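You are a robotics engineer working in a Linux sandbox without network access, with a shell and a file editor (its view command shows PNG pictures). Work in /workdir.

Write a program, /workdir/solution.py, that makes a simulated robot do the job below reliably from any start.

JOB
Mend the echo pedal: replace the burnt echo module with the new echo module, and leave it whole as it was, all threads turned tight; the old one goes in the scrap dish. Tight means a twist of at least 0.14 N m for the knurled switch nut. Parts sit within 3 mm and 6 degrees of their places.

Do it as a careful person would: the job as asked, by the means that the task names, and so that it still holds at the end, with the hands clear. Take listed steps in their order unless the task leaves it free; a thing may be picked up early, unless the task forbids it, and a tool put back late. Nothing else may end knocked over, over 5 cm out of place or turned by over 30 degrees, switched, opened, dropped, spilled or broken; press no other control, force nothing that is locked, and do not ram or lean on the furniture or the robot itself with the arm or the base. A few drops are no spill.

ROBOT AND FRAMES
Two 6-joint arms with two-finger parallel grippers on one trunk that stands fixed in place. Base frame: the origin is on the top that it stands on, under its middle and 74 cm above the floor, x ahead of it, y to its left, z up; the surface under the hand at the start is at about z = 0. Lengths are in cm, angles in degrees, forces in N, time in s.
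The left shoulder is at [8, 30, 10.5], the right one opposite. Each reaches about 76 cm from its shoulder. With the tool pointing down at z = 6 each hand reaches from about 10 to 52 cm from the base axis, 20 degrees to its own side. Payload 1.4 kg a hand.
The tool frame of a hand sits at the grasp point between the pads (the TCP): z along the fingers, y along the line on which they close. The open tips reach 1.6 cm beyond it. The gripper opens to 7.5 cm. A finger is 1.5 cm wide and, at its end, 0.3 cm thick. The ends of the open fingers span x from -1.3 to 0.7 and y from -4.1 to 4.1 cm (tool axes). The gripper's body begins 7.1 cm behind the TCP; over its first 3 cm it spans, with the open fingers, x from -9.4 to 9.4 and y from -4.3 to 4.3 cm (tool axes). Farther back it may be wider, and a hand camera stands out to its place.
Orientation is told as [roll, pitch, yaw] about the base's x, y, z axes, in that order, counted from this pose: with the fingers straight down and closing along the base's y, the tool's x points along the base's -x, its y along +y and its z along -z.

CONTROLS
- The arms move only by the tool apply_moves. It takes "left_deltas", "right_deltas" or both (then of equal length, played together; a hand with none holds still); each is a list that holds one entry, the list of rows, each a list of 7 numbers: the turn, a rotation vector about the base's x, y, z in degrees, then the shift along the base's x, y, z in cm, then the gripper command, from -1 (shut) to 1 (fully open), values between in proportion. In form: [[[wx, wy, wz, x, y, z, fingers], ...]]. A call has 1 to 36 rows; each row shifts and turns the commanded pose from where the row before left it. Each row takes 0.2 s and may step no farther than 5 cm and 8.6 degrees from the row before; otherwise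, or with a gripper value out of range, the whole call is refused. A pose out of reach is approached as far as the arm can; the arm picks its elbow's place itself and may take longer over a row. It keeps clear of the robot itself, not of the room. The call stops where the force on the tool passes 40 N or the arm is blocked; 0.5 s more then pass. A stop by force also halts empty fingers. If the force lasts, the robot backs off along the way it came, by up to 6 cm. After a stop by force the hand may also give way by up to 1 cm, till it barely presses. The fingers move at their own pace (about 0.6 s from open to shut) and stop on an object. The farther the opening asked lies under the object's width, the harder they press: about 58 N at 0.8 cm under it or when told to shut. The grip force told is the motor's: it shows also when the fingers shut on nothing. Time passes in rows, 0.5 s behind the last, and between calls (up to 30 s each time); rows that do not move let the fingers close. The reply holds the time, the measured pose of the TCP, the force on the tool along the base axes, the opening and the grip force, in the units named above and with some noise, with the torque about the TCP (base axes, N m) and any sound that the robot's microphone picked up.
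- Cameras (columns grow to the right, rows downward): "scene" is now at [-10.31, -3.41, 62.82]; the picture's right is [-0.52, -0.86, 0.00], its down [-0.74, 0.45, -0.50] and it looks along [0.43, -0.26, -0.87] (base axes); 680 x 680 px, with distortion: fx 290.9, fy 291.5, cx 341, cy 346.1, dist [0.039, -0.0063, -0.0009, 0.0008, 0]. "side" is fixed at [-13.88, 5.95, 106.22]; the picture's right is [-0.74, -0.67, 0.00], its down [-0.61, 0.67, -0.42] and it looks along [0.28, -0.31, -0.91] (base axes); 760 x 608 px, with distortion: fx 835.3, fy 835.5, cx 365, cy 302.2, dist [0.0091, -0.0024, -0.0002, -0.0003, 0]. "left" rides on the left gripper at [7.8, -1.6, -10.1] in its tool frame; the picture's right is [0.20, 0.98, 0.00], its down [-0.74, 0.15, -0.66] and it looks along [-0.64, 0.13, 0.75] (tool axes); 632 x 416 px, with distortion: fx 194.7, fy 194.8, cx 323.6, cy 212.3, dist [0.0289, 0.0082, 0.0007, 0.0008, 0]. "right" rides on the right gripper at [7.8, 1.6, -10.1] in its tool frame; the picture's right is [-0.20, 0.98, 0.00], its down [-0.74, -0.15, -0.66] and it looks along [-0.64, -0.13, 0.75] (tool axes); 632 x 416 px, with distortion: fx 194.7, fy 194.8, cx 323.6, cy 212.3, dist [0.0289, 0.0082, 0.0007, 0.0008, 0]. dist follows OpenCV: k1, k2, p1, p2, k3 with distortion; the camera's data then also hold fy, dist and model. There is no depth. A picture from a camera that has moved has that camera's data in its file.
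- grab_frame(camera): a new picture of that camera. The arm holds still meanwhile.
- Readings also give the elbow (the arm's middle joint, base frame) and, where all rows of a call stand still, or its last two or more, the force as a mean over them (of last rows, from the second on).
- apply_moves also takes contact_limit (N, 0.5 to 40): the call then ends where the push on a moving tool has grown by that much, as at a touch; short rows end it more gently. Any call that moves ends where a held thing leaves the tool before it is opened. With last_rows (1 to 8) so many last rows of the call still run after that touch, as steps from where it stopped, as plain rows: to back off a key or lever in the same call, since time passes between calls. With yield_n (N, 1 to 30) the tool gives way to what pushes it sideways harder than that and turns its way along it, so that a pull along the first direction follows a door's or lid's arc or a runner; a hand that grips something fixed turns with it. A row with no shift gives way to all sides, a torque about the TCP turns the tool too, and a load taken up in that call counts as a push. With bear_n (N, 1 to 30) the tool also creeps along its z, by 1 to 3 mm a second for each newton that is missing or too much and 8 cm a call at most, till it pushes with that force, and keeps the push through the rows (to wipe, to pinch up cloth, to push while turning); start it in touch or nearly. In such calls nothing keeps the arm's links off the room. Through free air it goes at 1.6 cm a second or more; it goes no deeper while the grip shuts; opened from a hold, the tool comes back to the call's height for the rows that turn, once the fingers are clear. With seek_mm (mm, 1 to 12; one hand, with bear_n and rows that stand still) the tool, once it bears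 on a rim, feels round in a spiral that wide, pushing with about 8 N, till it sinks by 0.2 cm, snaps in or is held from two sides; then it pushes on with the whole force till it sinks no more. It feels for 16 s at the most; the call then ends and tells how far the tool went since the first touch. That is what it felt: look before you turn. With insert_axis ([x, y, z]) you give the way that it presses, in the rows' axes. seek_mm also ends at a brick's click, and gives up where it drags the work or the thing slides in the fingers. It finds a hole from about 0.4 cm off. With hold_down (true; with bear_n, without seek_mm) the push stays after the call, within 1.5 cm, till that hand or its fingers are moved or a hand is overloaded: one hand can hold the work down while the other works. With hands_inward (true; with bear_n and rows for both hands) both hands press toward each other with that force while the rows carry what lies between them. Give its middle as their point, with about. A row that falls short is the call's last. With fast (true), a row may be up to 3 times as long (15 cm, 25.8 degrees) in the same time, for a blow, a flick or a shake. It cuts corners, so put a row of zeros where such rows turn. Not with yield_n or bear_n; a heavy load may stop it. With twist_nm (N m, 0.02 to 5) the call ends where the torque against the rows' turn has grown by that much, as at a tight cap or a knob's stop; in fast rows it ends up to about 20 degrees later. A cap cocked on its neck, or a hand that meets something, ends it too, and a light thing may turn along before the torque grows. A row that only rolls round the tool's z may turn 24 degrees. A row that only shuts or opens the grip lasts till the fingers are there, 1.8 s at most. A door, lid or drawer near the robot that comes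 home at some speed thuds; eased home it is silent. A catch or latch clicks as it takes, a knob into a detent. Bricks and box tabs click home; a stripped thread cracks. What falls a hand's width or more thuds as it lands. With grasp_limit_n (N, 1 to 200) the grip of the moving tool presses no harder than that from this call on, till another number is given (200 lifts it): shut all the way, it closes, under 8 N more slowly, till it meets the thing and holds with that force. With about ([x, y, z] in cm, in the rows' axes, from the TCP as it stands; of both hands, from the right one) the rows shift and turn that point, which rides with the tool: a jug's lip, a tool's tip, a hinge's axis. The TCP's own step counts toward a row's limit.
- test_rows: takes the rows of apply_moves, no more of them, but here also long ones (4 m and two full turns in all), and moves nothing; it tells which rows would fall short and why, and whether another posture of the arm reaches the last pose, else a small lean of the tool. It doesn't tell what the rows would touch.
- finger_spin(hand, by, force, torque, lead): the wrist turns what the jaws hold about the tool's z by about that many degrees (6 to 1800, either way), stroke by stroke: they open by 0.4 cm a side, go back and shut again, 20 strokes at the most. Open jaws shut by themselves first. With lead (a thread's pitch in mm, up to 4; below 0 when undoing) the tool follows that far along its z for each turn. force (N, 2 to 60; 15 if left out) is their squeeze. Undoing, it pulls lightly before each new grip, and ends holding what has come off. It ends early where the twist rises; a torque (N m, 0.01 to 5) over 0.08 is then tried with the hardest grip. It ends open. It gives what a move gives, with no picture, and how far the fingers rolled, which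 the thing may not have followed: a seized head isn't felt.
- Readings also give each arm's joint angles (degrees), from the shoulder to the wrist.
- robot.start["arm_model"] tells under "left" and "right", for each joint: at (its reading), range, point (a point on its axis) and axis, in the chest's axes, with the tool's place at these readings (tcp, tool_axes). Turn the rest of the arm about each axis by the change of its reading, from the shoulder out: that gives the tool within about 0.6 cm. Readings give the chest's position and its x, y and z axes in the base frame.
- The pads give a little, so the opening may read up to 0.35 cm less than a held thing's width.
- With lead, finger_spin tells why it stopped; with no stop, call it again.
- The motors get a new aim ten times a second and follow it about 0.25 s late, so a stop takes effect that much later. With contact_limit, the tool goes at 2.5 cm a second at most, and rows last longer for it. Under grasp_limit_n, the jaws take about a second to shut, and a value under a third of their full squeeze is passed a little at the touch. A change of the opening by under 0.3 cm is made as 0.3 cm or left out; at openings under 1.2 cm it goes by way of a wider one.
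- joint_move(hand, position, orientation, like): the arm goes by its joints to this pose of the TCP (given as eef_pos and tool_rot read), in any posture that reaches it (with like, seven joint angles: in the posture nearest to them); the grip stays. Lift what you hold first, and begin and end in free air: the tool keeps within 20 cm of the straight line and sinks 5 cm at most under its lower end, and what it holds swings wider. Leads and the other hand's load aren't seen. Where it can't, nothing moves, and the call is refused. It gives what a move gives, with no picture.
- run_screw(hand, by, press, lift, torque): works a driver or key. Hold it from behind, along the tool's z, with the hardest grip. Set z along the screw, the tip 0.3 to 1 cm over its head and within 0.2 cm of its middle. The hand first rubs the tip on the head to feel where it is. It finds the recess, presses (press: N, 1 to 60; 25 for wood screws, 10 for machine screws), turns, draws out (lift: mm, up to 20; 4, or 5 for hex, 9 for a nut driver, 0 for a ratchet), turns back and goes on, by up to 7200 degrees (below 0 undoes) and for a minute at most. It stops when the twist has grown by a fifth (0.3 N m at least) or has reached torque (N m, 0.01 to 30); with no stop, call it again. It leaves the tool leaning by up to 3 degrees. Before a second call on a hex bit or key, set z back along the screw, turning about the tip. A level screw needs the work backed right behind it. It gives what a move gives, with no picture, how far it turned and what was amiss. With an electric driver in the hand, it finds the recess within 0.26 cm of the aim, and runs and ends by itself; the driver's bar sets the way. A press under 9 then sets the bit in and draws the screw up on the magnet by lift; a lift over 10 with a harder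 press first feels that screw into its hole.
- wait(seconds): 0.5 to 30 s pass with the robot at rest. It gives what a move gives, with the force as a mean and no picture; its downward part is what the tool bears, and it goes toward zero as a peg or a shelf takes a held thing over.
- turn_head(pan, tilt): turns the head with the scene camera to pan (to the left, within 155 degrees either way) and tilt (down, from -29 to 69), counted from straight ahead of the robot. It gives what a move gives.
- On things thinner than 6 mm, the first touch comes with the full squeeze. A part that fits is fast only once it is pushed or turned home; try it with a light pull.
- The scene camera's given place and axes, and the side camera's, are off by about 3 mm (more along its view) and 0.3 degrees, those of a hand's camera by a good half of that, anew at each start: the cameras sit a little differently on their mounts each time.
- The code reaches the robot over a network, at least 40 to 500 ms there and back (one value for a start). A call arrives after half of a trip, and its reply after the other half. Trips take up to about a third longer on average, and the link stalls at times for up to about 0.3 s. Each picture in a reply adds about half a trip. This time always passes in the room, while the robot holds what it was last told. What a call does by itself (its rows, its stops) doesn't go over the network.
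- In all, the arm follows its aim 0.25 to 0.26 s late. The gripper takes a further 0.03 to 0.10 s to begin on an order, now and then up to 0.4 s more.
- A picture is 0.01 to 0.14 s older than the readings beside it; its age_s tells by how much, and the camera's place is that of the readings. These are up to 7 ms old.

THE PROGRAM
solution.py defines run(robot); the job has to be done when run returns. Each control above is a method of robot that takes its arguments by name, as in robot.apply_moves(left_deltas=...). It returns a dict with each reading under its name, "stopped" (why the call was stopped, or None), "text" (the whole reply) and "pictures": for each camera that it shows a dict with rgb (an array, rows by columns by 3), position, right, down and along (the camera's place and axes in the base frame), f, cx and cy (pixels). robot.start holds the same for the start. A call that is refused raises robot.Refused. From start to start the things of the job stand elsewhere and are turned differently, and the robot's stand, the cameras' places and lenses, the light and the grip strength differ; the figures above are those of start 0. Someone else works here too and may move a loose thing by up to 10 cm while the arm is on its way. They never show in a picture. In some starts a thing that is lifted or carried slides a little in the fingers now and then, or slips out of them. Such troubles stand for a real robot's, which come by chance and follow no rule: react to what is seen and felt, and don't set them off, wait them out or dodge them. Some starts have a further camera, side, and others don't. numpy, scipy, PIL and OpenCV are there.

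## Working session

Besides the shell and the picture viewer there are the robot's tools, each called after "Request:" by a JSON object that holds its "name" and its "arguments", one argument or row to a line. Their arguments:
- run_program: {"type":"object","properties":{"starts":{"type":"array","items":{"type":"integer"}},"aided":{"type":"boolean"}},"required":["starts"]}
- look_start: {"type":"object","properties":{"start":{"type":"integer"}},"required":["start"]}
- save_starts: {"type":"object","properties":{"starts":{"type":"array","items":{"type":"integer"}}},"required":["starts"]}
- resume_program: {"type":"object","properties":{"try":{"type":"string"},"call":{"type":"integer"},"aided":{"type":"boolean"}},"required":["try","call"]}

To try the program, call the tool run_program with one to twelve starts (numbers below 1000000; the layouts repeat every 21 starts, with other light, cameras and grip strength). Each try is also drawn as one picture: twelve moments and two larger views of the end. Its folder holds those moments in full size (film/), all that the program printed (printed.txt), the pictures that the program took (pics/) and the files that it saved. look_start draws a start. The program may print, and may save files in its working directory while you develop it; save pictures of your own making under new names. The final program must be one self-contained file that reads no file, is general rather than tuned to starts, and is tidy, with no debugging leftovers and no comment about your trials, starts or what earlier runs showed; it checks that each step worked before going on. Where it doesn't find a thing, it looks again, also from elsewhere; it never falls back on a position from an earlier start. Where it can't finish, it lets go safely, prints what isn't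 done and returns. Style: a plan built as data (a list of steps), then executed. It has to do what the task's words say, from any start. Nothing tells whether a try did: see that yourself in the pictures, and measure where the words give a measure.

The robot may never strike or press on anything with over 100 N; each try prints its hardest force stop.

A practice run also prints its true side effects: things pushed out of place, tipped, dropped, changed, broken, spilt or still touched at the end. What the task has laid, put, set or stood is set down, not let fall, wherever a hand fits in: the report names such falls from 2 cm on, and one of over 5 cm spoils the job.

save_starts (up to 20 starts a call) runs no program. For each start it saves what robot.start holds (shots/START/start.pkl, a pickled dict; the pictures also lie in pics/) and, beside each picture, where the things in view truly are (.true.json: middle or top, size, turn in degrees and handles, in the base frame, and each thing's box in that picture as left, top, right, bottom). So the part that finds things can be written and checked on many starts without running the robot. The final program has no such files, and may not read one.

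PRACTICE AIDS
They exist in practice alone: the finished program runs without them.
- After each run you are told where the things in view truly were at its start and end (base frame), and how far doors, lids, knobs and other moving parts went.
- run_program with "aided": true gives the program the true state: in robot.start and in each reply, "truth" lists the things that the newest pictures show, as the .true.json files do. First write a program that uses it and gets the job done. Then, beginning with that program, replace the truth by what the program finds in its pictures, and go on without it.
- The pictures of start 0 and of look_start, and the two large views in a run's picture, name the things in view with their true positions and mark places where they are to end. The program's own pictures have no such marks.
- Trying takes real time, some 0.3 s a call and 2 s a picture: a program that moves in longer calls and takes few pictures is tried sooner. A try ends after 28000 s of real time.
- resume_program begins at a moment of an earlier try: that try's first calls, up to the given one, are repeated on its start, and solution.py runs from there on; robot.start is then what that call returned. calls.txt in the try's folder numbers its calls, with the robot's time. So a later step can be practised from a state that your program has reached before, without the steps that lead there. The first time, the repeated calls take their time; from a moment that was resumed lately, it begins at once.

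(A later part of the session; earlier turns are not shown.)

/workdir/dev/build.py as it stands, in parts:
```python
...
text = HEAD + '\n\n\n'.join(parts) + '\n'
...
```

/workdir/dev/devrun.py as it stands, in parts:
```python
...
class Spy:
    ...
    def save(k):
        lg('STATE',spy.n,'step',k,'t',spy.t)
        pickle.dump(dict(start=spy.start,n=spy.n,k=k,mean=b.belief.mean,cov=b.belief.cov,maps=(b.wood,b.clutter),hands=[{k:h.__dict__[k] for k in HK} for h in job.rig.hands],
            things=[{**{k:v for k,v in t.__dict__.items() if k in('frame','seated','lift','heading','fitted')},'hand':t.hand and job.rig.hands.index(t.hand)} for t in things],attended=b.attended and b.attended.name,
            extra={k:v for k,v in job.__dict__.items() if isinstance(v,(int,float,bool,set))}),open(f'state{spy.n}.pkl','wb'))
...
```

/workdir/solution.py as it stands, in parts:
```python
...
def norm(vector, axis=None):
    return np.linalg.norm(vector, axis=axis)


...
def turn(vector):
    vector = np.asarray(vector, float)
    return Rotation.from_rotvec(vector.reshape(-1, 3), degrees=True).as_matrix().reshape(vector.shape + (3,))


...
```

Request:
{"name": "run_program", "arguments": {
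  "starts": [222,223,224,225,226,227,228,229,230,237,234,242]
}}

```text
start 222: the program ran to its end; ended at 1640 s after 900 calls; force stops 0; side effects: none; picture: runs/062_start222/film.png
truly, at the start (base frame, cm): echo pedal base middle [20.5, -10.8, 2.7], turned -134.0 degrees; echo pedal cover middle [20.5, -10.8, 2.2], turned -134.0 degrees; new echo module middle [14.9, 17.4, 1.3], turned -86.0 degrees; knurled switch nut middle [16.1, -15.3, 4.1], turned -134.0 degrees; pedal knob middle [24.8, -6.4, 4.6], turned -134.0 degrees; pedal knob middle [22.6, -8.7, 4.6], turned -134.0 degrees; pedal knob middle [20.4, -11.0, 4.6], turned -134.0 degrees; scrap dish top [22.1, -31.2, 0.4], turned -105.0 degrees; scrap dish middle [22.1, -31.2, 0.7], turned -105.0 degrees; power plug middle [46.7, 41.6, 0.9], turned -90.0 degrees; patch lead middle [34.7, 43.7, 0.7]; power plug middle [46.7, 45.6, 0.9], turned -90.0 degrees; patch plug middle [24.8, 41.6, 1.1], turned -90.0 degrees; power plug middle [46.7, 48.8, 0.9], turned -90.0 degrees; patch plug middle [24.8, 45.6, 1.1], turned -90.0 degrees; patch lead middle [34.7, 50.9, 0.7]
truly, at the end (base frame, cm): echo pedal base middle [20.0, -10.5, 2.7], turned -133.0 degrees; echo pedal cover middle [20.0, -10.5, 2.1], turned -133.0 degrees; new echo module middle [17.9, -12.8, 2.1], turned -133.0 degrees; knurled switch nut middle [15.7, -15.1, 4.1], turned -100.0 degrees; pedal knob middle [24.2, -6.0, 4.6], turned -133.0 degrees; pedal knob middle [22.0, -8.3, 4.6], turned -135.0 degrees; pedal knob middle [19.9, -10.6, 4.6], turned -134.0 degrees; burnt echo module middle [22.0, -31.6, 1.3], turned 14.0 degrees; scrap dish top [22.1, -31.3, 0.4], turned -105.0 degrees; patch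 plug middle [24.8, 45.6, 1.1], turned -90.0 degrees; patch plug middle [24.8, 48.8, 1.1], turned -90.0 degrees; patch plug middle [24.8, 41.6, 1.1], turned -90.0 degrees; patch plug middle [24.8, 52.8, 1.1], turned -90.0 degrees; patch plug middle [24.8, 56.0, 1.1], turned -90.0 degrees; patch lead tray middle [31.2, 50.8, 0.5], turned -90.0 degrees; scrap dish middle [22.1, -31.3, 0.7], turned -105.0 degrees
The pedal is mended and the burnt module is in the scrap dish.

start 223: the program ran to its end; ended at 1410 s after 933 calls; force stops 0; side effects: none; picture: runs/062_start223/film.png
truly, at the start (base frame, cm): echo pedal base middle [14.9, -8.5, 2.7], turned -108.0 degrees; echo pedal cover middle [14.9, -8.5, 2.2], turned -108.0 degrees; new echo module middle [18.7, 19.8, 1.3], turned -87.0 degrees; knurled switch nut middle [13.0, -14.5, 4.1], turned -108.0 degrees; pedal knob middle [16.8, -2.6, 4.6], turned -108.0 degrees; pedal knob middle [15.8, -5.7, 4.6], turned -108.0 degrees; pedal knob middle [14.9, -8.7, 4.6], turned -108.0 degrees; scrap dish top [21.5, -31.8, 0.4], turned -108.0 degrees; power plug middle [46.7, 41.6, 0.9], turned -90.0 degrees; patch lead middle [34.7, 43.7, 0.7]; power plug middle [46.7, 45.6, 0.9], turned -90.0 degrees; patch plug middle [24.8, 41.6, 1.1], turned -90.0 degrees; scrap dish middle [21.5, -31.8, 0.7], turned -108.0 degrees; power plug middle [46.7, 48.8, 0.9], turned -90.0 degrees; patch plug middle [24.8, 45.6, 1.1], turned -90.0 degrees; patch lead middle [34.7, 50.9, 0.7]
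truly, at the end (base frame, cm): echo pedal base middle [15.1, -8.7, 2.7], turned -105.0 degrees; echo pedal cover middle [15.2, -8.7, 2.2], turned -105.0 degrees; new echo module middle [14.3, -11.7, 2.1], turned -106.0 degrees; knurled switch nut middle [13.5, -14.8, 4.1], turned -70.0 degrees; pedal knob middle [16.7, -2.7, 4.6], turned -108.0 degrees; pedal knob middle [15.9, -5.8, 4.6], turned -103.0 degrees; pedal knob middle [15.1, -8.9, 4.6], turned -103.0 degrees; burnt echo module middle [21.4, -32.3, 1.3], turned 152.0 degrees; scrap dish top [21.5, -31.8, 0.4], turned -108.0 degrees; patch plug middle [24.8, 45.6, 1.1], turned -90.0 degrees; patch plug middle [24.8, 41.6, 1.1], turned -90.0 degrees; patch plug middle [24.8, 48.8, 1.1], turned -90.0 degrees; patch plug middle [24.8, 52.8, 1.1], turned -90.0 degrees; patch plug middle [24.8, 56.0, 1.1], turned -90.0 degrees; patch lead tray middle [31.2, 50.8, 0.5], turned -90.0 degrees; scrap dish middle [21.5, -31.8, 0.7], turned -108.0 degrees
check_pointer: the knob 3 is turned by -6 degrees
The pedal is mended and the burnt module is in the scrap dish.

start 224: the program ran to its end; ended at 1503 s after 870 calls; force stops 0; side effects: none; picture: runs/062_start224/film.png
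truly, at the start (base frame, cm): echo pedal base middle [21.3, -21.4, 2.7], turned -77.0 degrees; echo pedal cover middle [21.3, -21.4, 2.2], turned -77.0 degrees; new echo module middle [15.5, 0.6, 1.3], turned -106.0 degrees; knurled switch nut middle [22.7, -27.5, 4.1], turned -77.0 degrees; pedal knob middle [19.9, -15.3, 4.6], turned -77.0 degrees; pedal knob middle [20.6, -18.5, 4.6], turned -77.0 degrees; pedal knob middle [21.4, -21.6, 4.6], turned -77.0 degrees; scrap dish top [13.8, -46.8, 0.4], turned -100.0 degrees; patch lead middle [34.7, 30.9, 0.7]; power plug middle [46.7, 28.8, 0.9], turned -90.0 degrees; power plug middle [46.7, 32.8, 0.9], turned -90.0 degrees; power plug middle [46.7, 25.6, 0.9], turned -90.0 degrees; patch lead middle [34.7, 23.7, 0.7]; power plug middle [46.7, 36.0, 0.9], turned -90.0 degrees; patch lead tray middle [31.2, 30.8, 0.5], turned -90.0 degrees; patch lead middle [34.7, 38.1, 0.7]
truly, at the end (base frame, cm): echo pedal base middle [21.8, -21.5, 2.7], turned -77.0 degrees; echo pedal cover middle [21.9, -21.5, 2.1], turned -77.0 degrees; new echo module middle [22.5, -24.5, 2.1], turned -77.0 degrees; knurled switch nut middle [23.2, -27.6, 4.1], turned -81.0 degrees; pedal knob middle [20.4, -15.4, 4.6], turned -78.0 degrees; pedal knob middle [21.1, -18.6, 4.6], turned -78.0 degrees; pedal knob middle [21.8, -21.7, 4.6], turned -73.0 degrees; burnt echo module middle [13.8, -46.9, 1.3], turned -7.0 degrees; scrap dish top [13.8, -46.8, 0.4], turned -100.0 degrees; patch plug middle [24.8, 40.0, 1.1], turned -90.0 degrees; scrap dish middle [13.8, -46.8, 0.7], turned -100.0 degrees; patch plug middle [24.8, 36.0, 1.1], turned -90.0 degrees; patch plug middle [24.8, 32.8, 1.1], turned -90.0 degrees; patch plug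 middle [24.8, 28.8, 1.1], turned -90.0 degrees; patch lead middle [34.7, 38.1, 0.7]; patch lead tray middle [31.2, 30.8, 0.5], turned -90.0 degrees
pull_off: the left hand did not get to its goal
The pedal is mended and the burnt module is in the scrap dish.

start 225: the program ran to its end; ended at 1588 s after 839 calls; force stops 0; side effects: none; picture: runs/062_start225/film.png
truly, at the start (base frame, cm): echo pedal base middle [20.9, -11.6, 2.7], turned -64.0 degrees; echo pedal cover middle [20.9, -11.6, 2.2], turned -64.0 degrees; new echo module middle [19.5, 10.5, 1.3], turned -81.0 degrees; knurled switch nut middle [23.7, -17.3, 4.1], turned -64.0 degrees; pedal knob middle [18.2, -6.0, 4.6], turned -64.0 degrees; pedal knob middle [19.6, -8.9, 4.6], turned -64.0 degrees; pedal knob middle [21.0, -11.8, 4.6], turned -64.0 degrees; scrap dish top [20.1, -40.4, 0.4], turned -108.0 degrees; patch lead middle [34.7, 33.7, 0.7]; power plug middle [46.7, 31.6, 0.9], turned -90.0 degrees; power plug middle [46.7, 35.6, 0.9], turned -90.0 degrees; power plug middle [46.7, 38.8, 0.9], turned -90.0 degrees; patch lead middle [34.7, 40.9, 0.7]; patch plug middle [24.8, 31.6, 1.1], turned -90.0 degrees; patch lead tray middle [31.2, 40.8, 0.5], turned -90.0 degrees; patch plug middle [24.8, 35.6, 1.1], turned -90.0 degrees
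truly, at the end (base frame, cm): echo pedal base middle [21.0, -12.1, 2.7], turned -60.0 degrees; echo pedal cover middle [21.1, -12.1, 2.2], turned -60.0 degrees; new echo module middle [22.6, -14.7, 2.1], turned -60.0 degrees; knurled switch nut middle [24.2, -17.5, 4.1], turned -14.0 degrees; pedal knob middle [17.9, -6.7, 4.6], turned -58.0 degrees; pedal knob middle [19.5, -9.5, 4.6], turned -60.0 degrees; pedal knob middle [21.1, -12.2, 4.6], turned -64.0 degrees; burnt echo module middle [20.2, -40.6, 1.3], turned 29.0 degrees; scrap dish top [20.1, -40.4, 0.4], turned -108.0 degrees; scrap dish middle [20.1, -40.4, 0.7], turned -108.0 degrees; patch plug middle [24.8, 46.0, 1.1], turned -90.0 degrees; patch plug middle [24.8, 42.8, 1.1], turned -90.0 degrees; patch plug middle [24.8, 50.0, 1.1], turned -90.0 degrees; patch plug middle [24.8, 38.8, 1.1], turned -90.0 degrees; patch plug middle [24.8, 35.6, 1.1], turned -90.0 degrees; patch lead tray middle [31.2, 40.8, 0.5], turned -90.0 degrees
The pedal is mended and the burnt module is in the scrap dish.

start 226: the program ran to its end; ended at 1469 s after 900 calls; force stops 0; side effects: none; picture: runs/062_start226/film.png
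truly, at the start (base frame, cm): echo pedal base middle [21.7, 16.0, 2.7], turned -122.0 degrees; echo pedal cover middle [21.7, 16.0, 2.2], turned -122.0 degrees; new echo module middle [18.2, 40.4, 1.3], turned -113.0 degrees; knurled switch nut middle [18.4, 10.7, 4.1], turned -122.0 degrees; pedal knob middle [25.0, 21.3, 4.6], turned -122.0 degrees; pedal knob middle [23.3, 18.6, 4.6], turned -122.0 degrees; pedal knob middle [21.6, 15.8, 4.6], turned -122.0 degrees; scrap dish top [19.3, -11.1, 0.4], turned -120.0 degrees; blue tour t-shirt middle [34.1, -38.7, 4.6], its own corners (two of the hem, then the upper outer ends) [[38.4, -28.8, 0.2], [36.5, -32.0, 0.2], [30.2, -29.0, 3.1], [31.5, -29.1, 0.4]], the middle of its top edge [32.0, -44.5, 7.9], 12% lying open; echo pedal leaflet middle [43.1, 18.6, 13.3], turned -99.0 degrees; spares dish middle [18.6, 40.2, 0.7], turned -113.0 degrees; scrap dish middle [19.3, -11.1, 0.7], turned -120.0 degrees; masking tape roll middle [68.0, -23.0, 1.0], turned -90.0 degrees; copper wire spool middle [69.5, -44.0, 2.5], turned -70.0 degrees; patch plug middle [24.8, 61.6, 1.1], turned -90.0 degrees; patch lead middle [34.7, 63.7, 0.7]
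truly, at the end (base frame, cm): echo pedal base middle [22.5, 15.4, 2.7], turned -119.0 degrees; echo pedal cover middle [22.5, 15.4, 2.1], turned -119.0 degrees; new echo module middle [21.0, 12.7, 2.1], turned -119.0 degrees; knurled switch nut middle [19.4, 9.9, 4.1], turned -152.0 degrees; pedal knob middle [25.4, 20.8, 4.6], turned -120.0 degrees; pedal knob middle [23.9, 18.0, 4.6], turned -120.0 degrees; pedal knob middle [22.4, 15.2, 4.6], turned -120.0 degrees; burnt echo module middle [19.4, -11.2, 1.3], turned -141.0 degrees; scrap dish top [19.3, -11.1, 0.4], turned -120.0 degrees; spares dish middle [18.6, 40.2, 0.7], turned -113.0 degrees; blue tour t-shirt middle [34.1, -38.7, 4.6], its own corners (two of the hem, then the upper outer ends) [[38.4, -28.8, 0.2], [36.5, -32.0, 0.2], [30.2, -29.0, 3.1], [31.5, -29.1, 0.4]], the middle of its top edge [32.0, -44.6, 7.8], 12% lying open; patch lead middle [34.7, 63.7, 0.7]; patch lead tray middle [31.2, 70.8, 0.5], turned -90.0 degrees; scrap dish middle [19.3, -11.1, 0.7], turned -120.0 degrees; power plug middle [46.7, 61.6, 0.9], turned -90.0 degrees; echo pedal leaflet middle [43.1, 18.6, 13.3], turned -99.0 degrees
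The pedal is mended and the burnt module is in the scrap dish.

start 227: the program ran to its end; ended at 1989 s after 1064 calls; force stops 0; side effects: none; picture: runs/062_start227/film.png
truly, at the start (base frame, cm): echo pedal base middle [15.2, -11.1, 2.7], turned -129.0 degrees; echo pedal cover middle [15.2, -11.1, 2.2], turned -129.0 degrees; new echo module middle [15.9, 8.7, 1.3], turned -104.0 degrees; knurled switch nut middle [11.2, -16.0, 4.1], turned -129.0 degrees; pedal knob middle [19.1, -6.3, 4.6], turned -129.0 degrees; pedal knob middle [17.1, -8.8, 4.6], turned -129.0 degrees; pedal knob middle [15.1, -11.2, 4.6], turned -129.0 degrees; scrap dish top [21.4, -41.8, 0.4], turned -76.0 degrees; patch lead middle [34.7, 33.7, 0.7]; power plug middle [46.7, 31.6, 0.9], turned -90.0 degrees; power plug middle [46.7, 35.6, 0.9], turned -90.0 degrees; power plug middle [46.7, 38.8, 0.9], turned -90.0 degrees; patch lead middle [34.7, 40.9, 0.7]; patch plug middle [24.8, 31.6, 1.1], turned -90.0 degrees; patch lead tray middle [31.2, 40.8, 0.5], turned -90.0 degrees; power plug middle [46.7, 42.8, 0.9], turned -90.0 degrees
truly, at the end (base frame, cm): echo pedal base middle [15.0, -10.8, 2.7], turned -131.0 degrees; echo pedal cover middle [15.1, -10.8, 2.1], turned -131.0 degrees; new echo module middle [13.0, -13.1, 2.1], turned -130.0 degrees; knurled switch nut middle [10.9, -15.6, 4.1], turned -108.0 degrees; pedal knob middle [19.1, -6.1, 4.6], turned -132.0 degrees; pedal knob middle [17.0, -8.5, 4.6], turned -128.0 degrees; pedal knob middle [14.9, -10.9, 4.6], turned -131.0 degrees; burnt echo module middle [21.5, -42.2, 1.3], turned -50.0 degrees; scrap dish top [21.4, -41.8, 0.4], turned -76.0 degrees; patch plug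 middle [24.8, 46.0, 1.1], turned -90.0 degrees; patch plug middle [24.8, 42.8, 1.1], turned -90.0 degrees; scrap dish middle [21.4, -41.8, 0.7], turned -76.0 degrees; patch plug middle [24.8, 50.0, 1.1], turned -90.0 degrees; patch plug middle [24.8, 38.8, 1.1], turned -90.0 degrees; patch plug middle [24.8, 35.6, 1.1], turned -90.0 degrees; patch lead tray middle [31.2, 40.8, 0.5], turned -90.0 degrees
pull_off: the left hand did not get to its goal
The pedal is mended and the burnt module is in the scrap dish.

start 228: the program ran to its end; ended at 1306 s after 881 calls; force stops 0; side effects: none; picture: runs/062_start228/film.png
truly, at the start (base frame, cm): echo pedal base middle [13.6, -9.2, 2.7], turned -136.0 degrees; echo pedal cover middle [13.6, -9.2, 2.2], turned -136.0 degrees; new echo module middle [18.6, 10.3, 1.3], turned -112.0 degrees; knurled switch nut middle [9.0, -13.6, 4.1], turned -136.0 degrees; pedal knob middle [18.0, -4.9, 4.6], turned -136.0 degrees; pedal knob middle [15.7, -7.1, 4.6], turned -136.0 degrees; pedal knob middle [13.4, -9.4, 4.6], turned -136.0 degrees; scrap dish top [22.4, -38.7, 0.4], turned -85.0 degrees; patch lead middle [34.7, 33.7, 0.7]; power plug middle [46.7, 31.6, 0.9], turned -90.0 degrees; power plug middle [46.7, 35.6, 0.9], turned -90.0 degrees; power plug middle [46.7, 38.8, 0.9], turned -90.0 degrees; patch lead middle [34.7, 40.9, 0.7]; scrap dish middle [22.4, -38.7, 0.7], turned -85.0 degrees; patch plug middle [24.8, 31.6, 1.1], turned -90.0 degrees; patch lead tray middle [31.2, 40.8, 0.5], turned -90.0 degrees
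truly, at the end (base frame, cm): echo pedal base middle [13.7, -9.6, 2.7], turned -131.0 degrees; echo pedal cover middle [13.7, -9.7, 2.2], turned -131.0 degrees; new echo module middle [11.7, -12.0, 2.1], turned -130.0 degrees; knurled switch nut middle [9.6, -14.4, 4.1], turned -75.0 degrees; pedal knob middle [17.8, -4.9, 4.6], turned -130.0 degrees; pedal knob middle [15.7, -7.3, 4.6], turned -131.0 degrees; pedal knob middle [13.6, -9.8, 4.6], turned -133.0 degrees; burnt echo module middle [22.3, -38.9, 1.3], turned -138.0 degrees; scrap dish top [22.4, -38.7, 0.4], turned -85.0 degrees; patch plug middle [24.8, 46.0, 1.1], turned -90.0 degrees; patch plug middle [24.8, 42.8, 1.1], turned -90.0 degrees; scrap dish middle [22.4, -38.7, 0.7], turned -85.0 degrees; patch plug middle [24.8, 50.0, 1.1], turned -90.0 degrees; patch plug middle [24.8, 38.8, 1.1], turned -90.0 degrees; patch plug middle [24.8, 35.6, 1.1], turned -90.0 degrees; patch lead tray middle [31.2, 40.8, 0.5], turned -90.0 degrees
The pedal is mended and the burnt module is in the scrap dish.

start 229: the program ran to its end; ended at 2024 s after 1041 calls; force stops 0; side effects: none; picture: runs/062_start229/film.png
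truly, at the start (base frame, cm): echo pedal base middle [23.9, 11.0, 2.7], turned -80.0 degrees; echo pedal cover middle [23.9, 11.0, 2.2], turned -80.0 degrees; new echo module middle [18.2, 40.7, 1.3], turned -99.0 degrees; knurled switch nut middle [24.9, 4.7, 4.1], turned -80.0 degrees; pedal knob middle [22.8, 17.1, 4.6], turned -80.0 degrees; pedal knob middle [23.4, 13.9, 4.6], turned -80.0 degrees; pedal knob middle [23.9, 10.8, 4.6], turned -80.0 degrees; scrap dish top [16.5, -7.6, 0.4], turned -67.0 degrees; blue tour t-shirt middle [34.1, -38.7, 4.6], its own corners (two of the hem, then the upper outer ends) [[38.4, -28.8, 0.2], [36.5, -32.0, 0.2], [30.2, -29.0, 3.1], [31.5, -29.1, 0.4]], the middle of its top edge [32.0, -44.5, 7.9], 12% lying open; echo pedal leaflet middle [42.4, 22.7, 13.3], turned -89.0 degrees; spares dish middle [18.6, 40.6, 0.7], turned -99.0 degrees; masking tape roll middle [68.0, -23.0, 1.0], turned -90.0 degrees; scrap dish middle [16.5, -7.6, 0.7], turned -67.0 degrees; copper wire spool middle [69.5, -44.0, 2.5], turned -70.0 degrees; patch plug middle [24.8, 61.6, 1.1], turned -90.0 degrees; patch lead middle [34.7, 63.7, 0.7]
truly, at the end (base frame, cm): echo pedal base middle [25.2, 10.5, 2.7], turned -79.0 degrees; echo pedal cover middle [25.3, 10.4, 2.1], turned -79.0 degrees; new echo module middle [25.8, 7.4, 2.1], turned -79.0 degrees; knurled switch nut middle [26.4, 4.3, 4.1], turned -117.0 degrees; pedal knob middle [23.9, 16.6, 4.6], turned -78.0 degrees; pedal knob middle [24.6, 13.4, 4.6], turned -80.0 degrees; pedal knob middle [25.2, 10.3, 4.6], turned -82.0 degrees; burnt echo module middle [16.2, -7.7, 1.3], turned -145.0 degrees; scrap dish top [16.5, -7.6, 0.4], turned -67.0 degrees; spares dish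 middle [18.6, 40.6, 0.7], turned -99.0 degrees; blue tour t-shirt middle [34.1, -38.8, 4.4], its own corners (two of the hem, then the upper outer ends) [[38.4, -28.8, 0.2], [36.5, -32.0, 0.2], [30.1, -29.0, 3.1], [31.6, -29.1, 0.4]], the middle of its top edge [31.8, -45.6, 6.7], 13% lying open; patch lead middle [34.7, 63.7, 0.7]; patch lead tray middle [31.2, 70.8, 0.5], turned -90.0 degrees; echo pedal leaflet middle [42.4, 22.7, 13.3], turned -89.0 degrees; patch plug middle [24.8, 76.0, 1.1], turned -90.0 degrees; power plug middle [46.7, 61.6, 0.9], turned -90.0 degrees
pull_off: the left hand did not get to its goal
plug_in: the new module has been moved
check_pointer: the knob 2 is turned by -4 degrees
plug_in: the knob 2 is not where it was
plug_in: the knob 2 is not where it was
plug_in: the knob 3 is not where it was
plug_in: the knob 3 has been moved
plug_in: the knob 3 is not where it was
The pedal is mended and the burnt module is in the scrap dish.

start 230: the program ran to its end; ended at 1583 s after 1021 calls; force stops 0; side effects: none; picture: runs/062_start230/film.png
truly, at the start (base frame, cm): echo pedal base middle [18.6, -21.1, 2.7], turned -58.0 degrees; echo pedal cover middle [18.6, -21.1, 2.2], turned -58.0 degrees; new echo module middle [15.6, 7.7, 1.3], turned -68.0 degrees; knurled switch nut middle [21.9, -26.5, 4.1], turned -58.0 degrees; pedal knob middle [15.3, -15.9, 4.6], turned -58.0 degrees; pedal knob middle [17.0, -18.6, 4.6], turned -58.0 degrees; pedal knob middle [18.7, -21.3, 4.6], turned -58.0 degrees; scrap dish top [20.5, -39.1, 0.4], turned -91.0 degrees; patch lead middle [34.7, 33.7, 0.7]; power plug middle [46.7, 31.6, 0.9], turned -90.0 degrees; power plug middle [46.7, 35.6, 0.9], turned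 -90.0 degrees; echo pedal leaflet middle [43.0, -21.2, 13.3], turned -101.0 degrees; power plug middle [46.7, 38.8, 0.9], turned -90.0 degrees; patch lead middle [34.7, 40.9, 0.7]; patch plug middle [24.8, 31.6, 1.1], turned -90.0 degrees; patch lead tray middle [31.2, 40.8, 0.5], turned -90.0 degrees
truly, at the end (base frame, cm): echo pedal base middle [18.4, -21.1, 2.7], turned -59.0 degrees; echo pedal cover middle [18.5, -21.2, 2.1], turned -59.0 degrees; knurled switch nut middle [21.6, -26.5, 4.1], turned 56.0 degrees; pedal knob middle [15.2, -15.8, 4.6], turned -59.0 degrees; pedal knob middle [16.9, -18.6, 4.6], turned -61.0 degrees; pedal knob middle [18.5, -21.3, 4.6], turned -59.0 degrees; burnt echo module middle [20.4, -39.0, 1.3], turned -121.0 degrees; scrap dish top [20.5, -39.1, 0.4], turned -91.0 degrees; patch plug middle [24.8, 46.0, 1.1], turned -90.0 degrees; patch plug middle [24.8, 42.8, 1.1], turned -90.0 degrees; patch plug middle [24.8, 50.0, 1.1], turned -90.0 degrees; scrap dish middle [20.5, -39.1, 0.7], turned -91.0 degrees; patch plug middle [24.8, 38.8, 1.1], turned -90.0 degrees; patch plug middle [24.8, 35.6, 1.1], turned -90.0 degrees; patch lead tray middle [31.2, 40.8, 0.5], turned -90.0 degrees; patch plug middle [24.8, 31.6, 1.1], turned -90.0 degrees
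unscrew: the fingers did not get hold of the nut
unscrew: the fingers did not get hold of the nut
unscrew: the nut is not on its seat
plug_in: the new module does not snap home
fit: no hand can take the nut
The pedal is mended and the burnt module is in the scrap dish.

start 237: the program ran to its end; ended at 1375 s after 909 calls; force stops 1, the hardest at 40 N; side effects: none; picture: runs/062_start237/film.png
truly, at the start (base frame, cm): echo pedal base middle [23.1, 2.2, 2.7], turned -120.0 degrees; echo pedal cover middle [23.1, 2.2, 2.2], turned -120.0 degrees; new echo module middle [16.6, 18.2, 1.3], turned -97.0 degrees; knurled switch nut middle [20.0, -3.3, 4.1], turned -120.0 degrees; pedal knob middle [26.2, 7.6, 4.6], turned -120.0 degrees; pedal knob middle [24.6, 4.8, 4.6], turned -120.0 degrees; pedal knob middle [23.0, 2.0, 4.6], turned -120.0 degrees; scrap dish top [21.7, -32.8, 0.4], turned -83.0 degrees; scrap dish middle [21.7, -32.8, 0.7], turned -83.0 degrees; power plug middle [46.7, 41.6, 0.9], turned -90.0 degrees; patch lead middle [34.7, 43.7, 0.7]; power plug middle [46.7, 45.6, 0.9], turned -90.0 degrees; patch plug middle [24.8, 41.6, 1.1], turned -90.0 degrees; echo pedal leaflet middle [42.6, -10.8, 13.3], turned -90.0 degrees; power plug middle [46.7, 48.8, 0.9], turned -90.0 degrees; patch plug middle [24.8, 45.6, 1.1], turned -90.0 degrees
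truly, at the end (base frame, cm): echo pedal base middle [23.2, 2.0, 2.7], turned -120.0 degrees; echo pedal cover middle [23.2, 2.0, 2.2], turned -120.0 degrees; new echo module middle [21.6, -0.7, 2.1], turned -120.0 degrees; knurled switch nut middle [20.0, -3.5, 4.1], turned 125.0 degrees; pedal knob middle [26.3, 7.4, 4.6], turned -122.0 degrees; pedal knob middle [24.7, 4.6, 4.6], turned -119.0 degrees; pedal knob middle [23.1, 1.8, 4.6], turned -118.0 degrees; burnt echo module middle [21.5, -32.3, 1.3], turned -180.0 degrees; scrap dish top [21.7, -32.7, 0.4], turned -83.0 degrees; patch plug middle [24.8, 45.6, 1.1], turned -90.0 degrees; patch plug middle [24.8, 48.8, 1.1], turned -90.0 degrees; patch plug middle [24.8, 41.6, 1.1], turned -90.0 degrees; patch plug middle [24.8, 52.8, 1.1], turned -90.0 degrees; patch plug middle [24.8, 56.0, 1.1], turned -90.0 degrees; patch lead tray middle [31.2, 50.8, 0.5], turned -90.0 degrees; scrap dish middle [21.7, -32.7, 0.7], turned -83.0 degrees
pull_off: the right hand was stopped in row 8 (left hand): the force on the tool passed its limit at 40 N (the readings are from after the stop); the commanded pose is now the measured one
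plug_in: the knob 2 is not where it was
The pedal is mended and the burnt module is in the scrap dish.

start 234: the program ran to its end; ended at 1418 s after 889 calls; force stops 0; side effects: none; picture: runs/062_start234/film.png
truly, at the start (base frame, cm): echo pedal base middle [23.1, -16.6, 2.7], turned -70.0 degrees; echo pedal cover middle [23.1, -16.6, 2.2], turned -70.0 degrees; new echo module middle [18.5, 0.1, 1.3], turned -96.0 degrees; knurled switch nut middle [25.2, -22.6, 4.1], turned -70.0 degrees; pedal knob middle [21.0, -10.8, 4.6], turned -70.0 degrees; pedal knob middle [22.1, -13.8, 4.6], turned -70.0 degrees; pedal knob middle [23.2, -16.8, 4.6], turned -70.0 degrees; scrap dish top [14.4, -45.7, 0.4], turned -74.0 degrees; patch lead middle [34.7, 30.9, 0.7]; power plug middle [46.7, 28.8, 0.9], turned -90.0 degrees; echo pedal leaflet middle [43.5, -28.9, 13.3], turned -80.0 degrees; power plug middle [46.7, 32.8, 0.9], turned -90.0 degrees; power plug middle [46.7, 25.6, 0.9], turned -90.0 degrees; patch lead middle [34.7, 23.7, 0.7]; power plug middle [46.7, 36.0, 0.9], turned -90.0 degrees; patch lead tray middle [31.2, 30.8, 0.5], turned -90.0 degrees
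truly, at the end (base frame, cm): echo pedal base middle [23.2, -16.7, 2.7], turned -71.0 degrees; echo pedal cover middle [23.2, -16.7, 2.1], turned -71.0 degrees; new echo module middle [24.2, -19.6, 2.1], turned -71.0 degrees; knurled switch nut middle [25.2, -22.6, 4.1], turned -98.0 degrees; pedal knob middle [21.2, -10.8, 4.6], turned -69.0 degrees; pedal knob middle [22.2, -13.8, 4.6], turned -73.0 degrees; pedal knob middle [23.3, -16.9, 4.6], turned -68.0 degrees; burnt echo module middle [14.3, -46.1, 1.3], turned 20.0 degrees; scrap dish top [14.4, -45.7, 0.4], turned -74.0 degrees; scrap dish middle [14.4, -45.7, 0.7], turned -74.0 degrees; patch plug middle [24.8, 40.0, 1.1], turned -90.0 degrees; patch plug middle [24.8, 36.0, 1.1], turned -90.0 degrees; patch plug middle [24.8, 32.8, 1.1], turned -90.0 degrees; patch lead middle [34.7, 38.1, 0.7]; patch plug middle [24.8, 28.8, 1.1], turned -90.0 degrees; patch lead tray middle [31.2, 30.8, 0.5], turned -90.0 degrees
The pedal is mended and the burnt module is in the scrap dish.

start 242: the program ran to its end; ended at 1464 s after 926 calls; force stops 0; side effects: none; picture: runs/062_start242/film.png
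truly, at the start (base frame, cm): echo pedal base middle [17.2, 10.7, 2.7], turned -65.0 degrees; echo pedal cover middle [17.2, 10.7, 2.2], turned -65.0 degrees; new echo module middle [21.2, 40.5, 1.3], turned -95.0 degrees; knurled switch nut middle [19.9, 5.0, 4.1], turned -65.0 degrees; pedal knob middle [14.5, 16.3, 4.6], turned -65.0 degrees; pedal knob middle [15.9, 13.4, 4.6], turned -65.0 degrees; pedal knob middle [17.3, 10.5, 4.6], turned -65.0 degrees; scrap dish top [14.0, -5.5, 0.4], turned -99.0 degrees; echo pedal leaflet middle [43.2, 26.9, 13.3], turned -85.0 degrees; blue tour t-shirt middle [34.1, -38.7, 4.6], its own corners (two of the hem, then the upper outer ends) [[38.4, -28.8, 0.2], [36.5, -32.0, 0.2], [30.2, -29.0, 3.1], [31.5, -29.1, 0.4]], the middle of its top edge [32.0, -44.5, 7.9], 12% lying open; spares dish middle [21.6, 40.5, 0.7], turned -95.0 degrees; masking tape roll middle [68.0, -23.0, 1.0], turned -90.0 degrees; patch plug middle [24.8, 61.6, 1.1], turned -90.0 degrees; copper wire spool middle [69.5, -44.0, 2.5], turned -70.0 degrees; patch lead middle [34.7, 63.7, 0.7]; scrap dish middle [14.0, -5.5, 0.7], turned -99.0 degrees
truly, at the end (base frame, cm): echo pedal base middle [17.3, 10.8, 2.7], turned -69.0 degrees; echo pedal cover middle [17.4, 10.8, 2.1], turned -69.0 degrees; new echo module middle [18.4, 8.0, 2.1], turned -69.0 degrees; knurled switch nut middle [19.6, 5.0, 4.1], turned 103.0 degrees; pedal knob middle [15.1, 16.6, 4.6], turned -68.0 degrees; pedal knob middle [16.2, 13.6, 4.6], turned -69.0 degrees; pedal knob middle [17.4, 10.7, 4.6], turned -68.0 degrees; burnt echo module middle [14.1, -5.5, 1.3], turned -78.0 degrees; scrap dish top [14.0, -5.5, 0.4], turned -99.0 degrees; spares dish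 middle [21.6, 40.5, 0.7], turned -95.0 degrees; blue tour t-shirt middle [34.0, -38.9, 4.4], its own corners (two of the hem, then the upper outer ends) [[38.4, -28.8, 0.2], [36.5, -32.0, 0.2], [30.0, -29.0, 3.1], [31.6, -29.0, 0.4]], the middle of its top edge [31.8, -45.7, 6.6], 13% lying open; patch plug middle [24.8, 61.6, 1.1], turned -90.0 degrees; patch plug middle [24.8, 65.6, 1.1], turned -90.0 degrees; patch lead middle [34.7, 63.7, 0.7]; patch plug middle [24.8, 68.8, 1.1], turned -90.0 degrees; echo pedal leaflet middle [43.2, 26.9, 13.3], turned -85.0 degrees
The pedal is mended and the burnt module is in the scrap dish.
```

```bash
cd /workdir && cmp solution.py tmp/solution_062.py && python - <<'E'
import numpy as np
# end truth of run 062: base, cover, module, nut, three knobs (x, y, z, yaw), burnt module, scrap dish
R={
222:[(20.0,-10.5,2.7,-133),(20.0,-10.5,2.1,-133),(17.9,-12.8,2.1,-133),(15.7,-15.1,4.1,0),(24.2,-6.0,4.6,-133),(22.0,-8.3,4.6,-135),(19.9,-10.6,4.6,-134),(22.0,-31.6),(22.1,-31.3)],
223:[(15.1,-8.7,2.7,-105),(15.2,-8.7,2.2,-105),(14.3,-11.7,2.1,-106),(13.5,-14.8,4.1,0),(16.7,-2.7,4.6,-108),(15.9,-5.8,4.6,-103),(15.1,-8.9,4.6,-103),(21.4,-32.3),(21.5,-31.8)],
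224:[(21.8,-21.5,2.7,-77),(21.9,-21.5,2.1,-77),(22.5,-24.5,2.1,-77),(23.2,-27.6,4.1,0),(20.4,-15.4,4.6,-78),(21.1,-18.6,4.6,-78),(21.8,-21.7,4.6,-73),(13.8,-46.9),(13.8,-46.8)],
225:[(21.0,-12.1,2.7,-60),(21.1,-12.1,2.2,-60),(22.6,-14.7,2.1,-60),(24.2,-17.5,4.1,0),(17.9,-6.7,4.6,-58),(19.5,-9.5,4.6,-60),(21.1,-12.2,4.6,-64),(20.2,-40.6),(20.1,-40.4)],
226:[(22.5,15.4,2.7,-119),(22.5,15.4,2.1,-119),(21.0,12.7,2.1,-119),(19.4,9.9,4.1,0),(25.4,20.8,4.6,-120),(23.9,18.0,4.6,-120),(22.4,15.2,4.6,-120),(19.4,-11.2),(19.3,-11.1)],
227:[(15.0,-10.8,2.7,-131),(15.1,-10.8,2.1,-131),(13.0,-13.1,2.1,-130),(10.9,-15.6,4.1,0),(19.1,-6.1,4.6,-132),(17.0,-8.5,4.6,-128),(14.9,-10.9,4.6,-131),(21.5,-42.2),(21.4,-41.8)],
228:[(13.7,-9.6,2.7,-131),(13.7,-9.7,2.2,-131),(11.7,-12.0,2.1,-130),(9.6,-14.4,4.1,0),(17.8,-4.9,4.6,-130),(15.7,-7.3,4.6,-131),(13.6,-9.8,4.6,-133),(22.3,-38.9),(22.4,-38.7)],
229:[(25.2,10.5,2.7,-79),(25.3,10.4,2.1,-79),(25.8,7.4,2.1,-79),(26.4,4.3,4.1,0),(23.9,16.6,4.6,-78),(24.6,13.4,4.6,-80),(25.2,10.3,4.6,-82),(16.2,-7.7),(16.5,-7.6)],
230:[(18.4,-21.1,2.7,-59),(18.5,-21.2,2.1,-59),None,(21.6,-26.5,4.1,0),(15.2,-15.8,4.6,-59),(16.9,-18.6,4.6,-61),(18.5,-21.3,4.6,-59),(20.4,-39.0),(20.5,-39.1)],
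237:[(23.2,2.0,2.7,-120),(23.2,2.0,2.2,-120),(21.6,-0.7,2.1,-120),(20.0,-3.5,4.1,0),(26.3,7.4,4.6,-122),(24.7,4.6,4.6,-119),(23.1,1.8,4.6,-118),(21.5,-32.3),(21.7,-32.7)],
234:[(23.2,-16.7,2.7,-71),(23.2,-16.7,2.1,-71),(24.2,-19.6,2.1,-71),(25.2,-22.6,4.1,0),(21.2,-10.8,4.6,-69),(22.2,-13.8,4.6,-73),(23.3,-16.9,4.6,-68),(14.3,-46.1),(14.4,-45.7)],
242:[(17.3,10.8,2.7,-69),(17.4,10.8,2.1,-69),(18.4,8.0,2.1,-69),(19.6,5.0,4.1,0),(15.1,16.6,4.6,-68),(16.2,13.6,4.6,-69),(17.4,10.7,4.6,-68),(14.1,-5.5),(14.0,-5.5)]}
X=[0,3.1,6.3,-6.21,-3.01,0.2]; Z=[2.15,2.1,4.15,4.57,4.57,4.57]
for s,r in R.items():
    b=r[0]; a=np.radians(b[3]); off=[];turn=[]
    for k,(p,x,z) in enumerate(zip(r[1:7],X,Z)):
        if p is None: continue
        off.append(np.linalg.norm([p[0]-b[0]-x*np.cos(a),p[1]-b[1]-x*np.sin(a),p[2]-z]))
        if k!=2: turn.append(abs(p[3]-b[3]))
    print(s,'max off %.1f mm'%(10*max(off)),'max turn',max(turn),'burnt from dish middle %.1f cm'%np.hypot(*np.subtract(r[7],r[8])))
import glob,os
fs=sorted(glob.glob('runs/062_start230/pics/*.png'),key=lambda f:int(os.path.basename(f).split('_')[0]))
print([os.path.basename(f)[:-4] for f in fs if 330<int(os.path.basename(f).split('_')[0])<760])
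E
```

```text
222 max off 0.7 mm max turn 2 burnt from dish middle 0.3 cm
223 max off 1.1 mm max turn 3 burnt from dish middle 0.5 cm
224 max off 1.1 mm max turn 4 burnt from dish middle 0.1 cm
225 max off 1.1 mm max turn 4 burnt from dish middle 0.2 cm
226 max off 1.2 mm max turn 1 burnt from dish middle 0.1 cm
227 max off 1.1 mm max turn 3 burnt from dish middle 0.4 cm
228 max off 1.1 mm max turn 2 burnt from dish middle 0.2 cm
229 max off 1.5 mm max turn 3 burnt from dish middle 0.3 cm
230 max off 1.5 mm max turn 2 burnt from dish middle 0.1 cm
237 max off 0.8 mm max turn 2 burnt from dish middle 0.4 cm
234 max off 0.9 mm max turn 3 burnt from dish middle 0.4 cm
242 max off 1.1 mm max turn 1 burnt from dish middle 0.1 cm
['340_scene', '344_left', '349_left', '358_right', '360_right', '368_scene', '372_left', '375_left', '383_right', '384_right', '389_scene', '390_left', '391_scene', '395_right', '399_right', '404_right', '416_right', '423_right', '424_scene', '429_left', '432_left', '440_right', '443_right', '446_right', '455_right', '457_right', '467_right', '468_scene', '471_right', '475_right', '480_right', '487_right', '490_right', '493_right', '496_right', '503_right', '506_right', '509_right', '512_right', '515_right', '519_right', '523_right', '524_right', '526_right', '530_right', '539_right', '541_right', '545_right', '554_right', '556_right', '562_right', '571_right', '573_scene', '578_left', '582_left', '589_right', '592_right', '595_right', '598_right', '603_right', '607_right', '610_right', '613_right', '618_right', '621_right', '625_right', '627_right', '631_right', '638_right', '639_scene', '642_right', '645_right', '649_right', '652_right', '654_right', '658_right', '661_right', '671_right', '675_right', '676_scene', '678_scene', '679_right', '680_scene',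 '681_side', '685_left', '686_scene', '689_right', '691_right', '694_right', '697_right', '701_right', '703_right', '706_right', '709_right', '715_right', '719_right', '724_left', '729_left', '737_right', '739_right', '745_right', '747_right', '753_right', '755_right']
```

View /workdir/runs/062_start230/film.png

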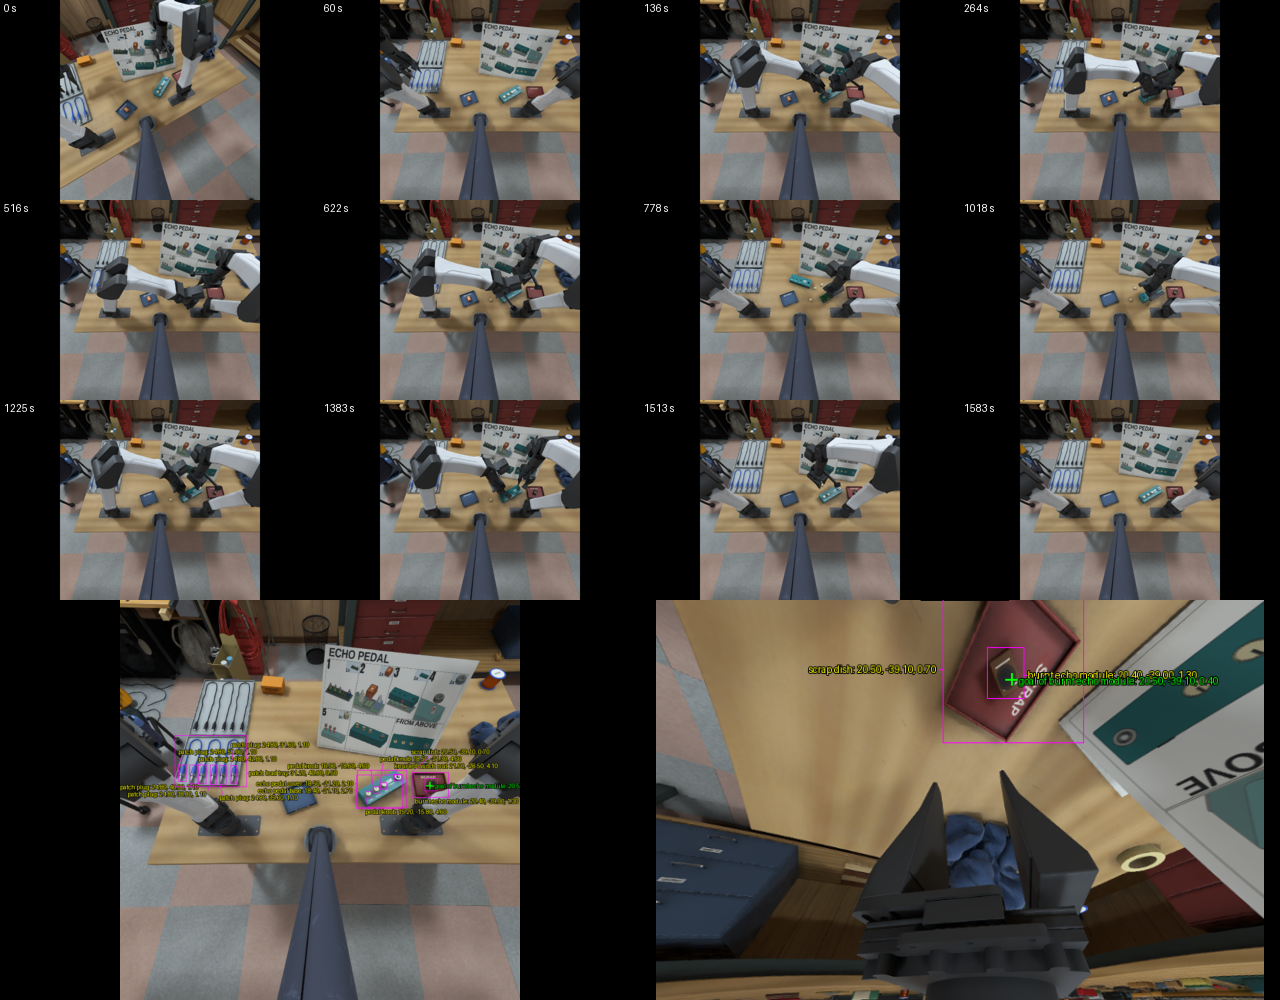

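```bash
cd /workdir; cmp solution.py tmp/solution_062.py && echo same; python -c "import solution; print('ok')"; wc -l solution.py; ls runs/062_start230/pics | grep -E '^(38[0-9]|39[0-9]|62[0-9]|63[0-9])_.*png'; grep -nE "open\(|imwrite|pickle|truth|np\.save|\.save\(" solution.py | head
```

```text
same
ok
2190 solution.py
383_right.png
384_right.png
389_scene.png
390_left.png
391_scene.png
395_right.png
399_right.png
621_right.png
625_right.png
627_right.png
631_right.png
638_right.png
639_scene.png
```

```bash
cd /workdir; cat runs/062_start230/printed.txt | head -120
```

```text
unscrew: the fingers did not get hold of the nut
unscrew: the fingers did not get hold of the nut
unscrew: the nut is not on its seat
plug_in: the new module does not snap home
fit: no hand can take the nut
The pedal is mended and the burnt module is in the scrap dish.
```

```bash
cd /workdir; python - <<'E'
from PIL import Image, ImageDraw
d='runs/062_start230/pics/'
names=['383_right','384_right','390_left','395_right','621_right','625_right','631_right','638_right']
W,H=632,416
im=Image.new('RGB',(W*2,H*4))
for i,n in enumerate(names):
    p=Image.open(d+n+'.png').convert('RGB').resize((W,H))
    ImageDraw.Draw(p).text((5,5),n,fill=(255,0,0))
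    im.paste(p,((i%2)*W,(i//2)*H))
im.save('tmp/check230.png')
E
ls runs/062_start230; ls runs/062_start230/pics | grep png | tr '\n' ' '
```

```text
calls.txt
film
film.png
pics
printed.txt
solution.py
000_left.png 000_right.png 000_scene.png 000_side.png 002_scene.png 010_scene.png 011_scene.png 012_scene.png 016_left.png 019_left.png 022_left.png 023_scene.png 024_scene.png 031_right.png 034_right.png 037_right.png 038_scene.png 039_scene.png 040_scene.png 047_left.png 050_left.png 060_right.png 063_right.png 067_right.png 083_right.png 092_right.png 093_scene.png 096_right.png 099_right.png 1000_right.png 1002_right.png 1006_right.png 1014_right.png 1016_right.png 1017_scene.png 1019_right.png 1022_right.png 1025_right.png 1029_right.png 1031_right.png 1034_right.png 1037_right.png 1043_right.png 1048_right.png 1052_right.png 1054_right.png 1059_right.png 1066_right.png 1068_right.png 1069_scene.png 1072_scene.png 107_left.png 111_left.png 116_left.png 130_left.png 140_left.png 141_scene.png 147_right.png 151_right.png 160_left.png 164_left.png 169_left.png 182_left.png 191_left.png 192_scene.png 195_left.png 198_left.png 205_right.png 207_right.png 213_right.png 215_right.png 220_right.png 223_right.png 229_right.png 231_right.png 238_right.png 240_right.png 246_right.png 249_right.png 255_right.png 257_right.png 265_right.png 267_right.png 274_right.png 276_right.png 283_right.png 285_right.png 291_right.png 294_right.png 300_right.png 302_right.png 309_right.png 312_right.png 318_right.png 320_right.png 327_right.png 330_right.png 340_scene.png 344_left.png 349_left.png 358_right.png 360_right.png 368_scene.png 372_left.png 375_left.png 383_right.png 384_right.png 389_scene.png 390_left.png 391_scene.png 395_right.png 399_right.png 404_right.png 416_right.png 423_right.png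 424_scene.png 429_left.png 432_left.png 440_right.png 443_right.png 446_right.png 455_right.png 457_right.png 467_right.png 468_scene.png 471_right.png 475_right.png 480_right.png 487_right.png 490_right.png 493_right.png 496_right.png 503_right.png 506_right.png 509_right.png 512_right.png 515_right.png 519_right.png 523_right.png 524_right.png 526_right.png 530_right.png 539_right.png 541_right.png 545_right.png 554_right.png 556_right.png 562_right.png 571_right.png 573_scene.png 578_left.png 582_left.png 589_right.png 592_right.png 595_right.png 598_right.png 603_right.png 607_right.png 610_right.png 613_right.png 618_right.png 621_right.png 625_right.png 627_right.png 631_right.png 638_right.png 639_scene.png 642_right.png 645_right.png 649_right.png 652_right.png 654_right.png 658_right.png 661_right.png 671_right.png 675_right.png 676_scene.png 678_scene.png 679_right.png 680_scene.png 681_side.png 685_left.png 686_scene.png 689_right.png 691_right.png 694_right.png 697_right.png 701_right.png 703_right.png 706_right.png 709_right.png 715_right.png 719_right.png 724_left.png 729_left.png 737_right.png 739_right.png 745_right.png 747_right.png 753_right.png 755_right.png 762_right.png 765_right.png 772_right.png 774_right.png 781_right.png 783_right.png 790_right.png 792_right.png 799_right.png 802_right.png 809_right.png 811_right.png 817_right.png 819_right.png 825_right.png 827_right.png 833_right.png 835_right.png 842_right.png 844_right.png 850_right.png 852_right.png 858_right.png 860_right.png 866_right.png 868_right.png 875_right.png 877_right.png 895_right.png 900_scene.png 905_right.png 908_right.png 913_right.png 920_right.png 922_right.png 925_right.png 928_right.png 934_right.png 939_right.png 943_right.png 945_right.png 950_right.png 958_right.png 961_right.png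 962_scene.png 964_right.png 967_right.png 972_right.png 979_right.png 981_right.png 984_right.png 987_right.png 996_right.png 
```

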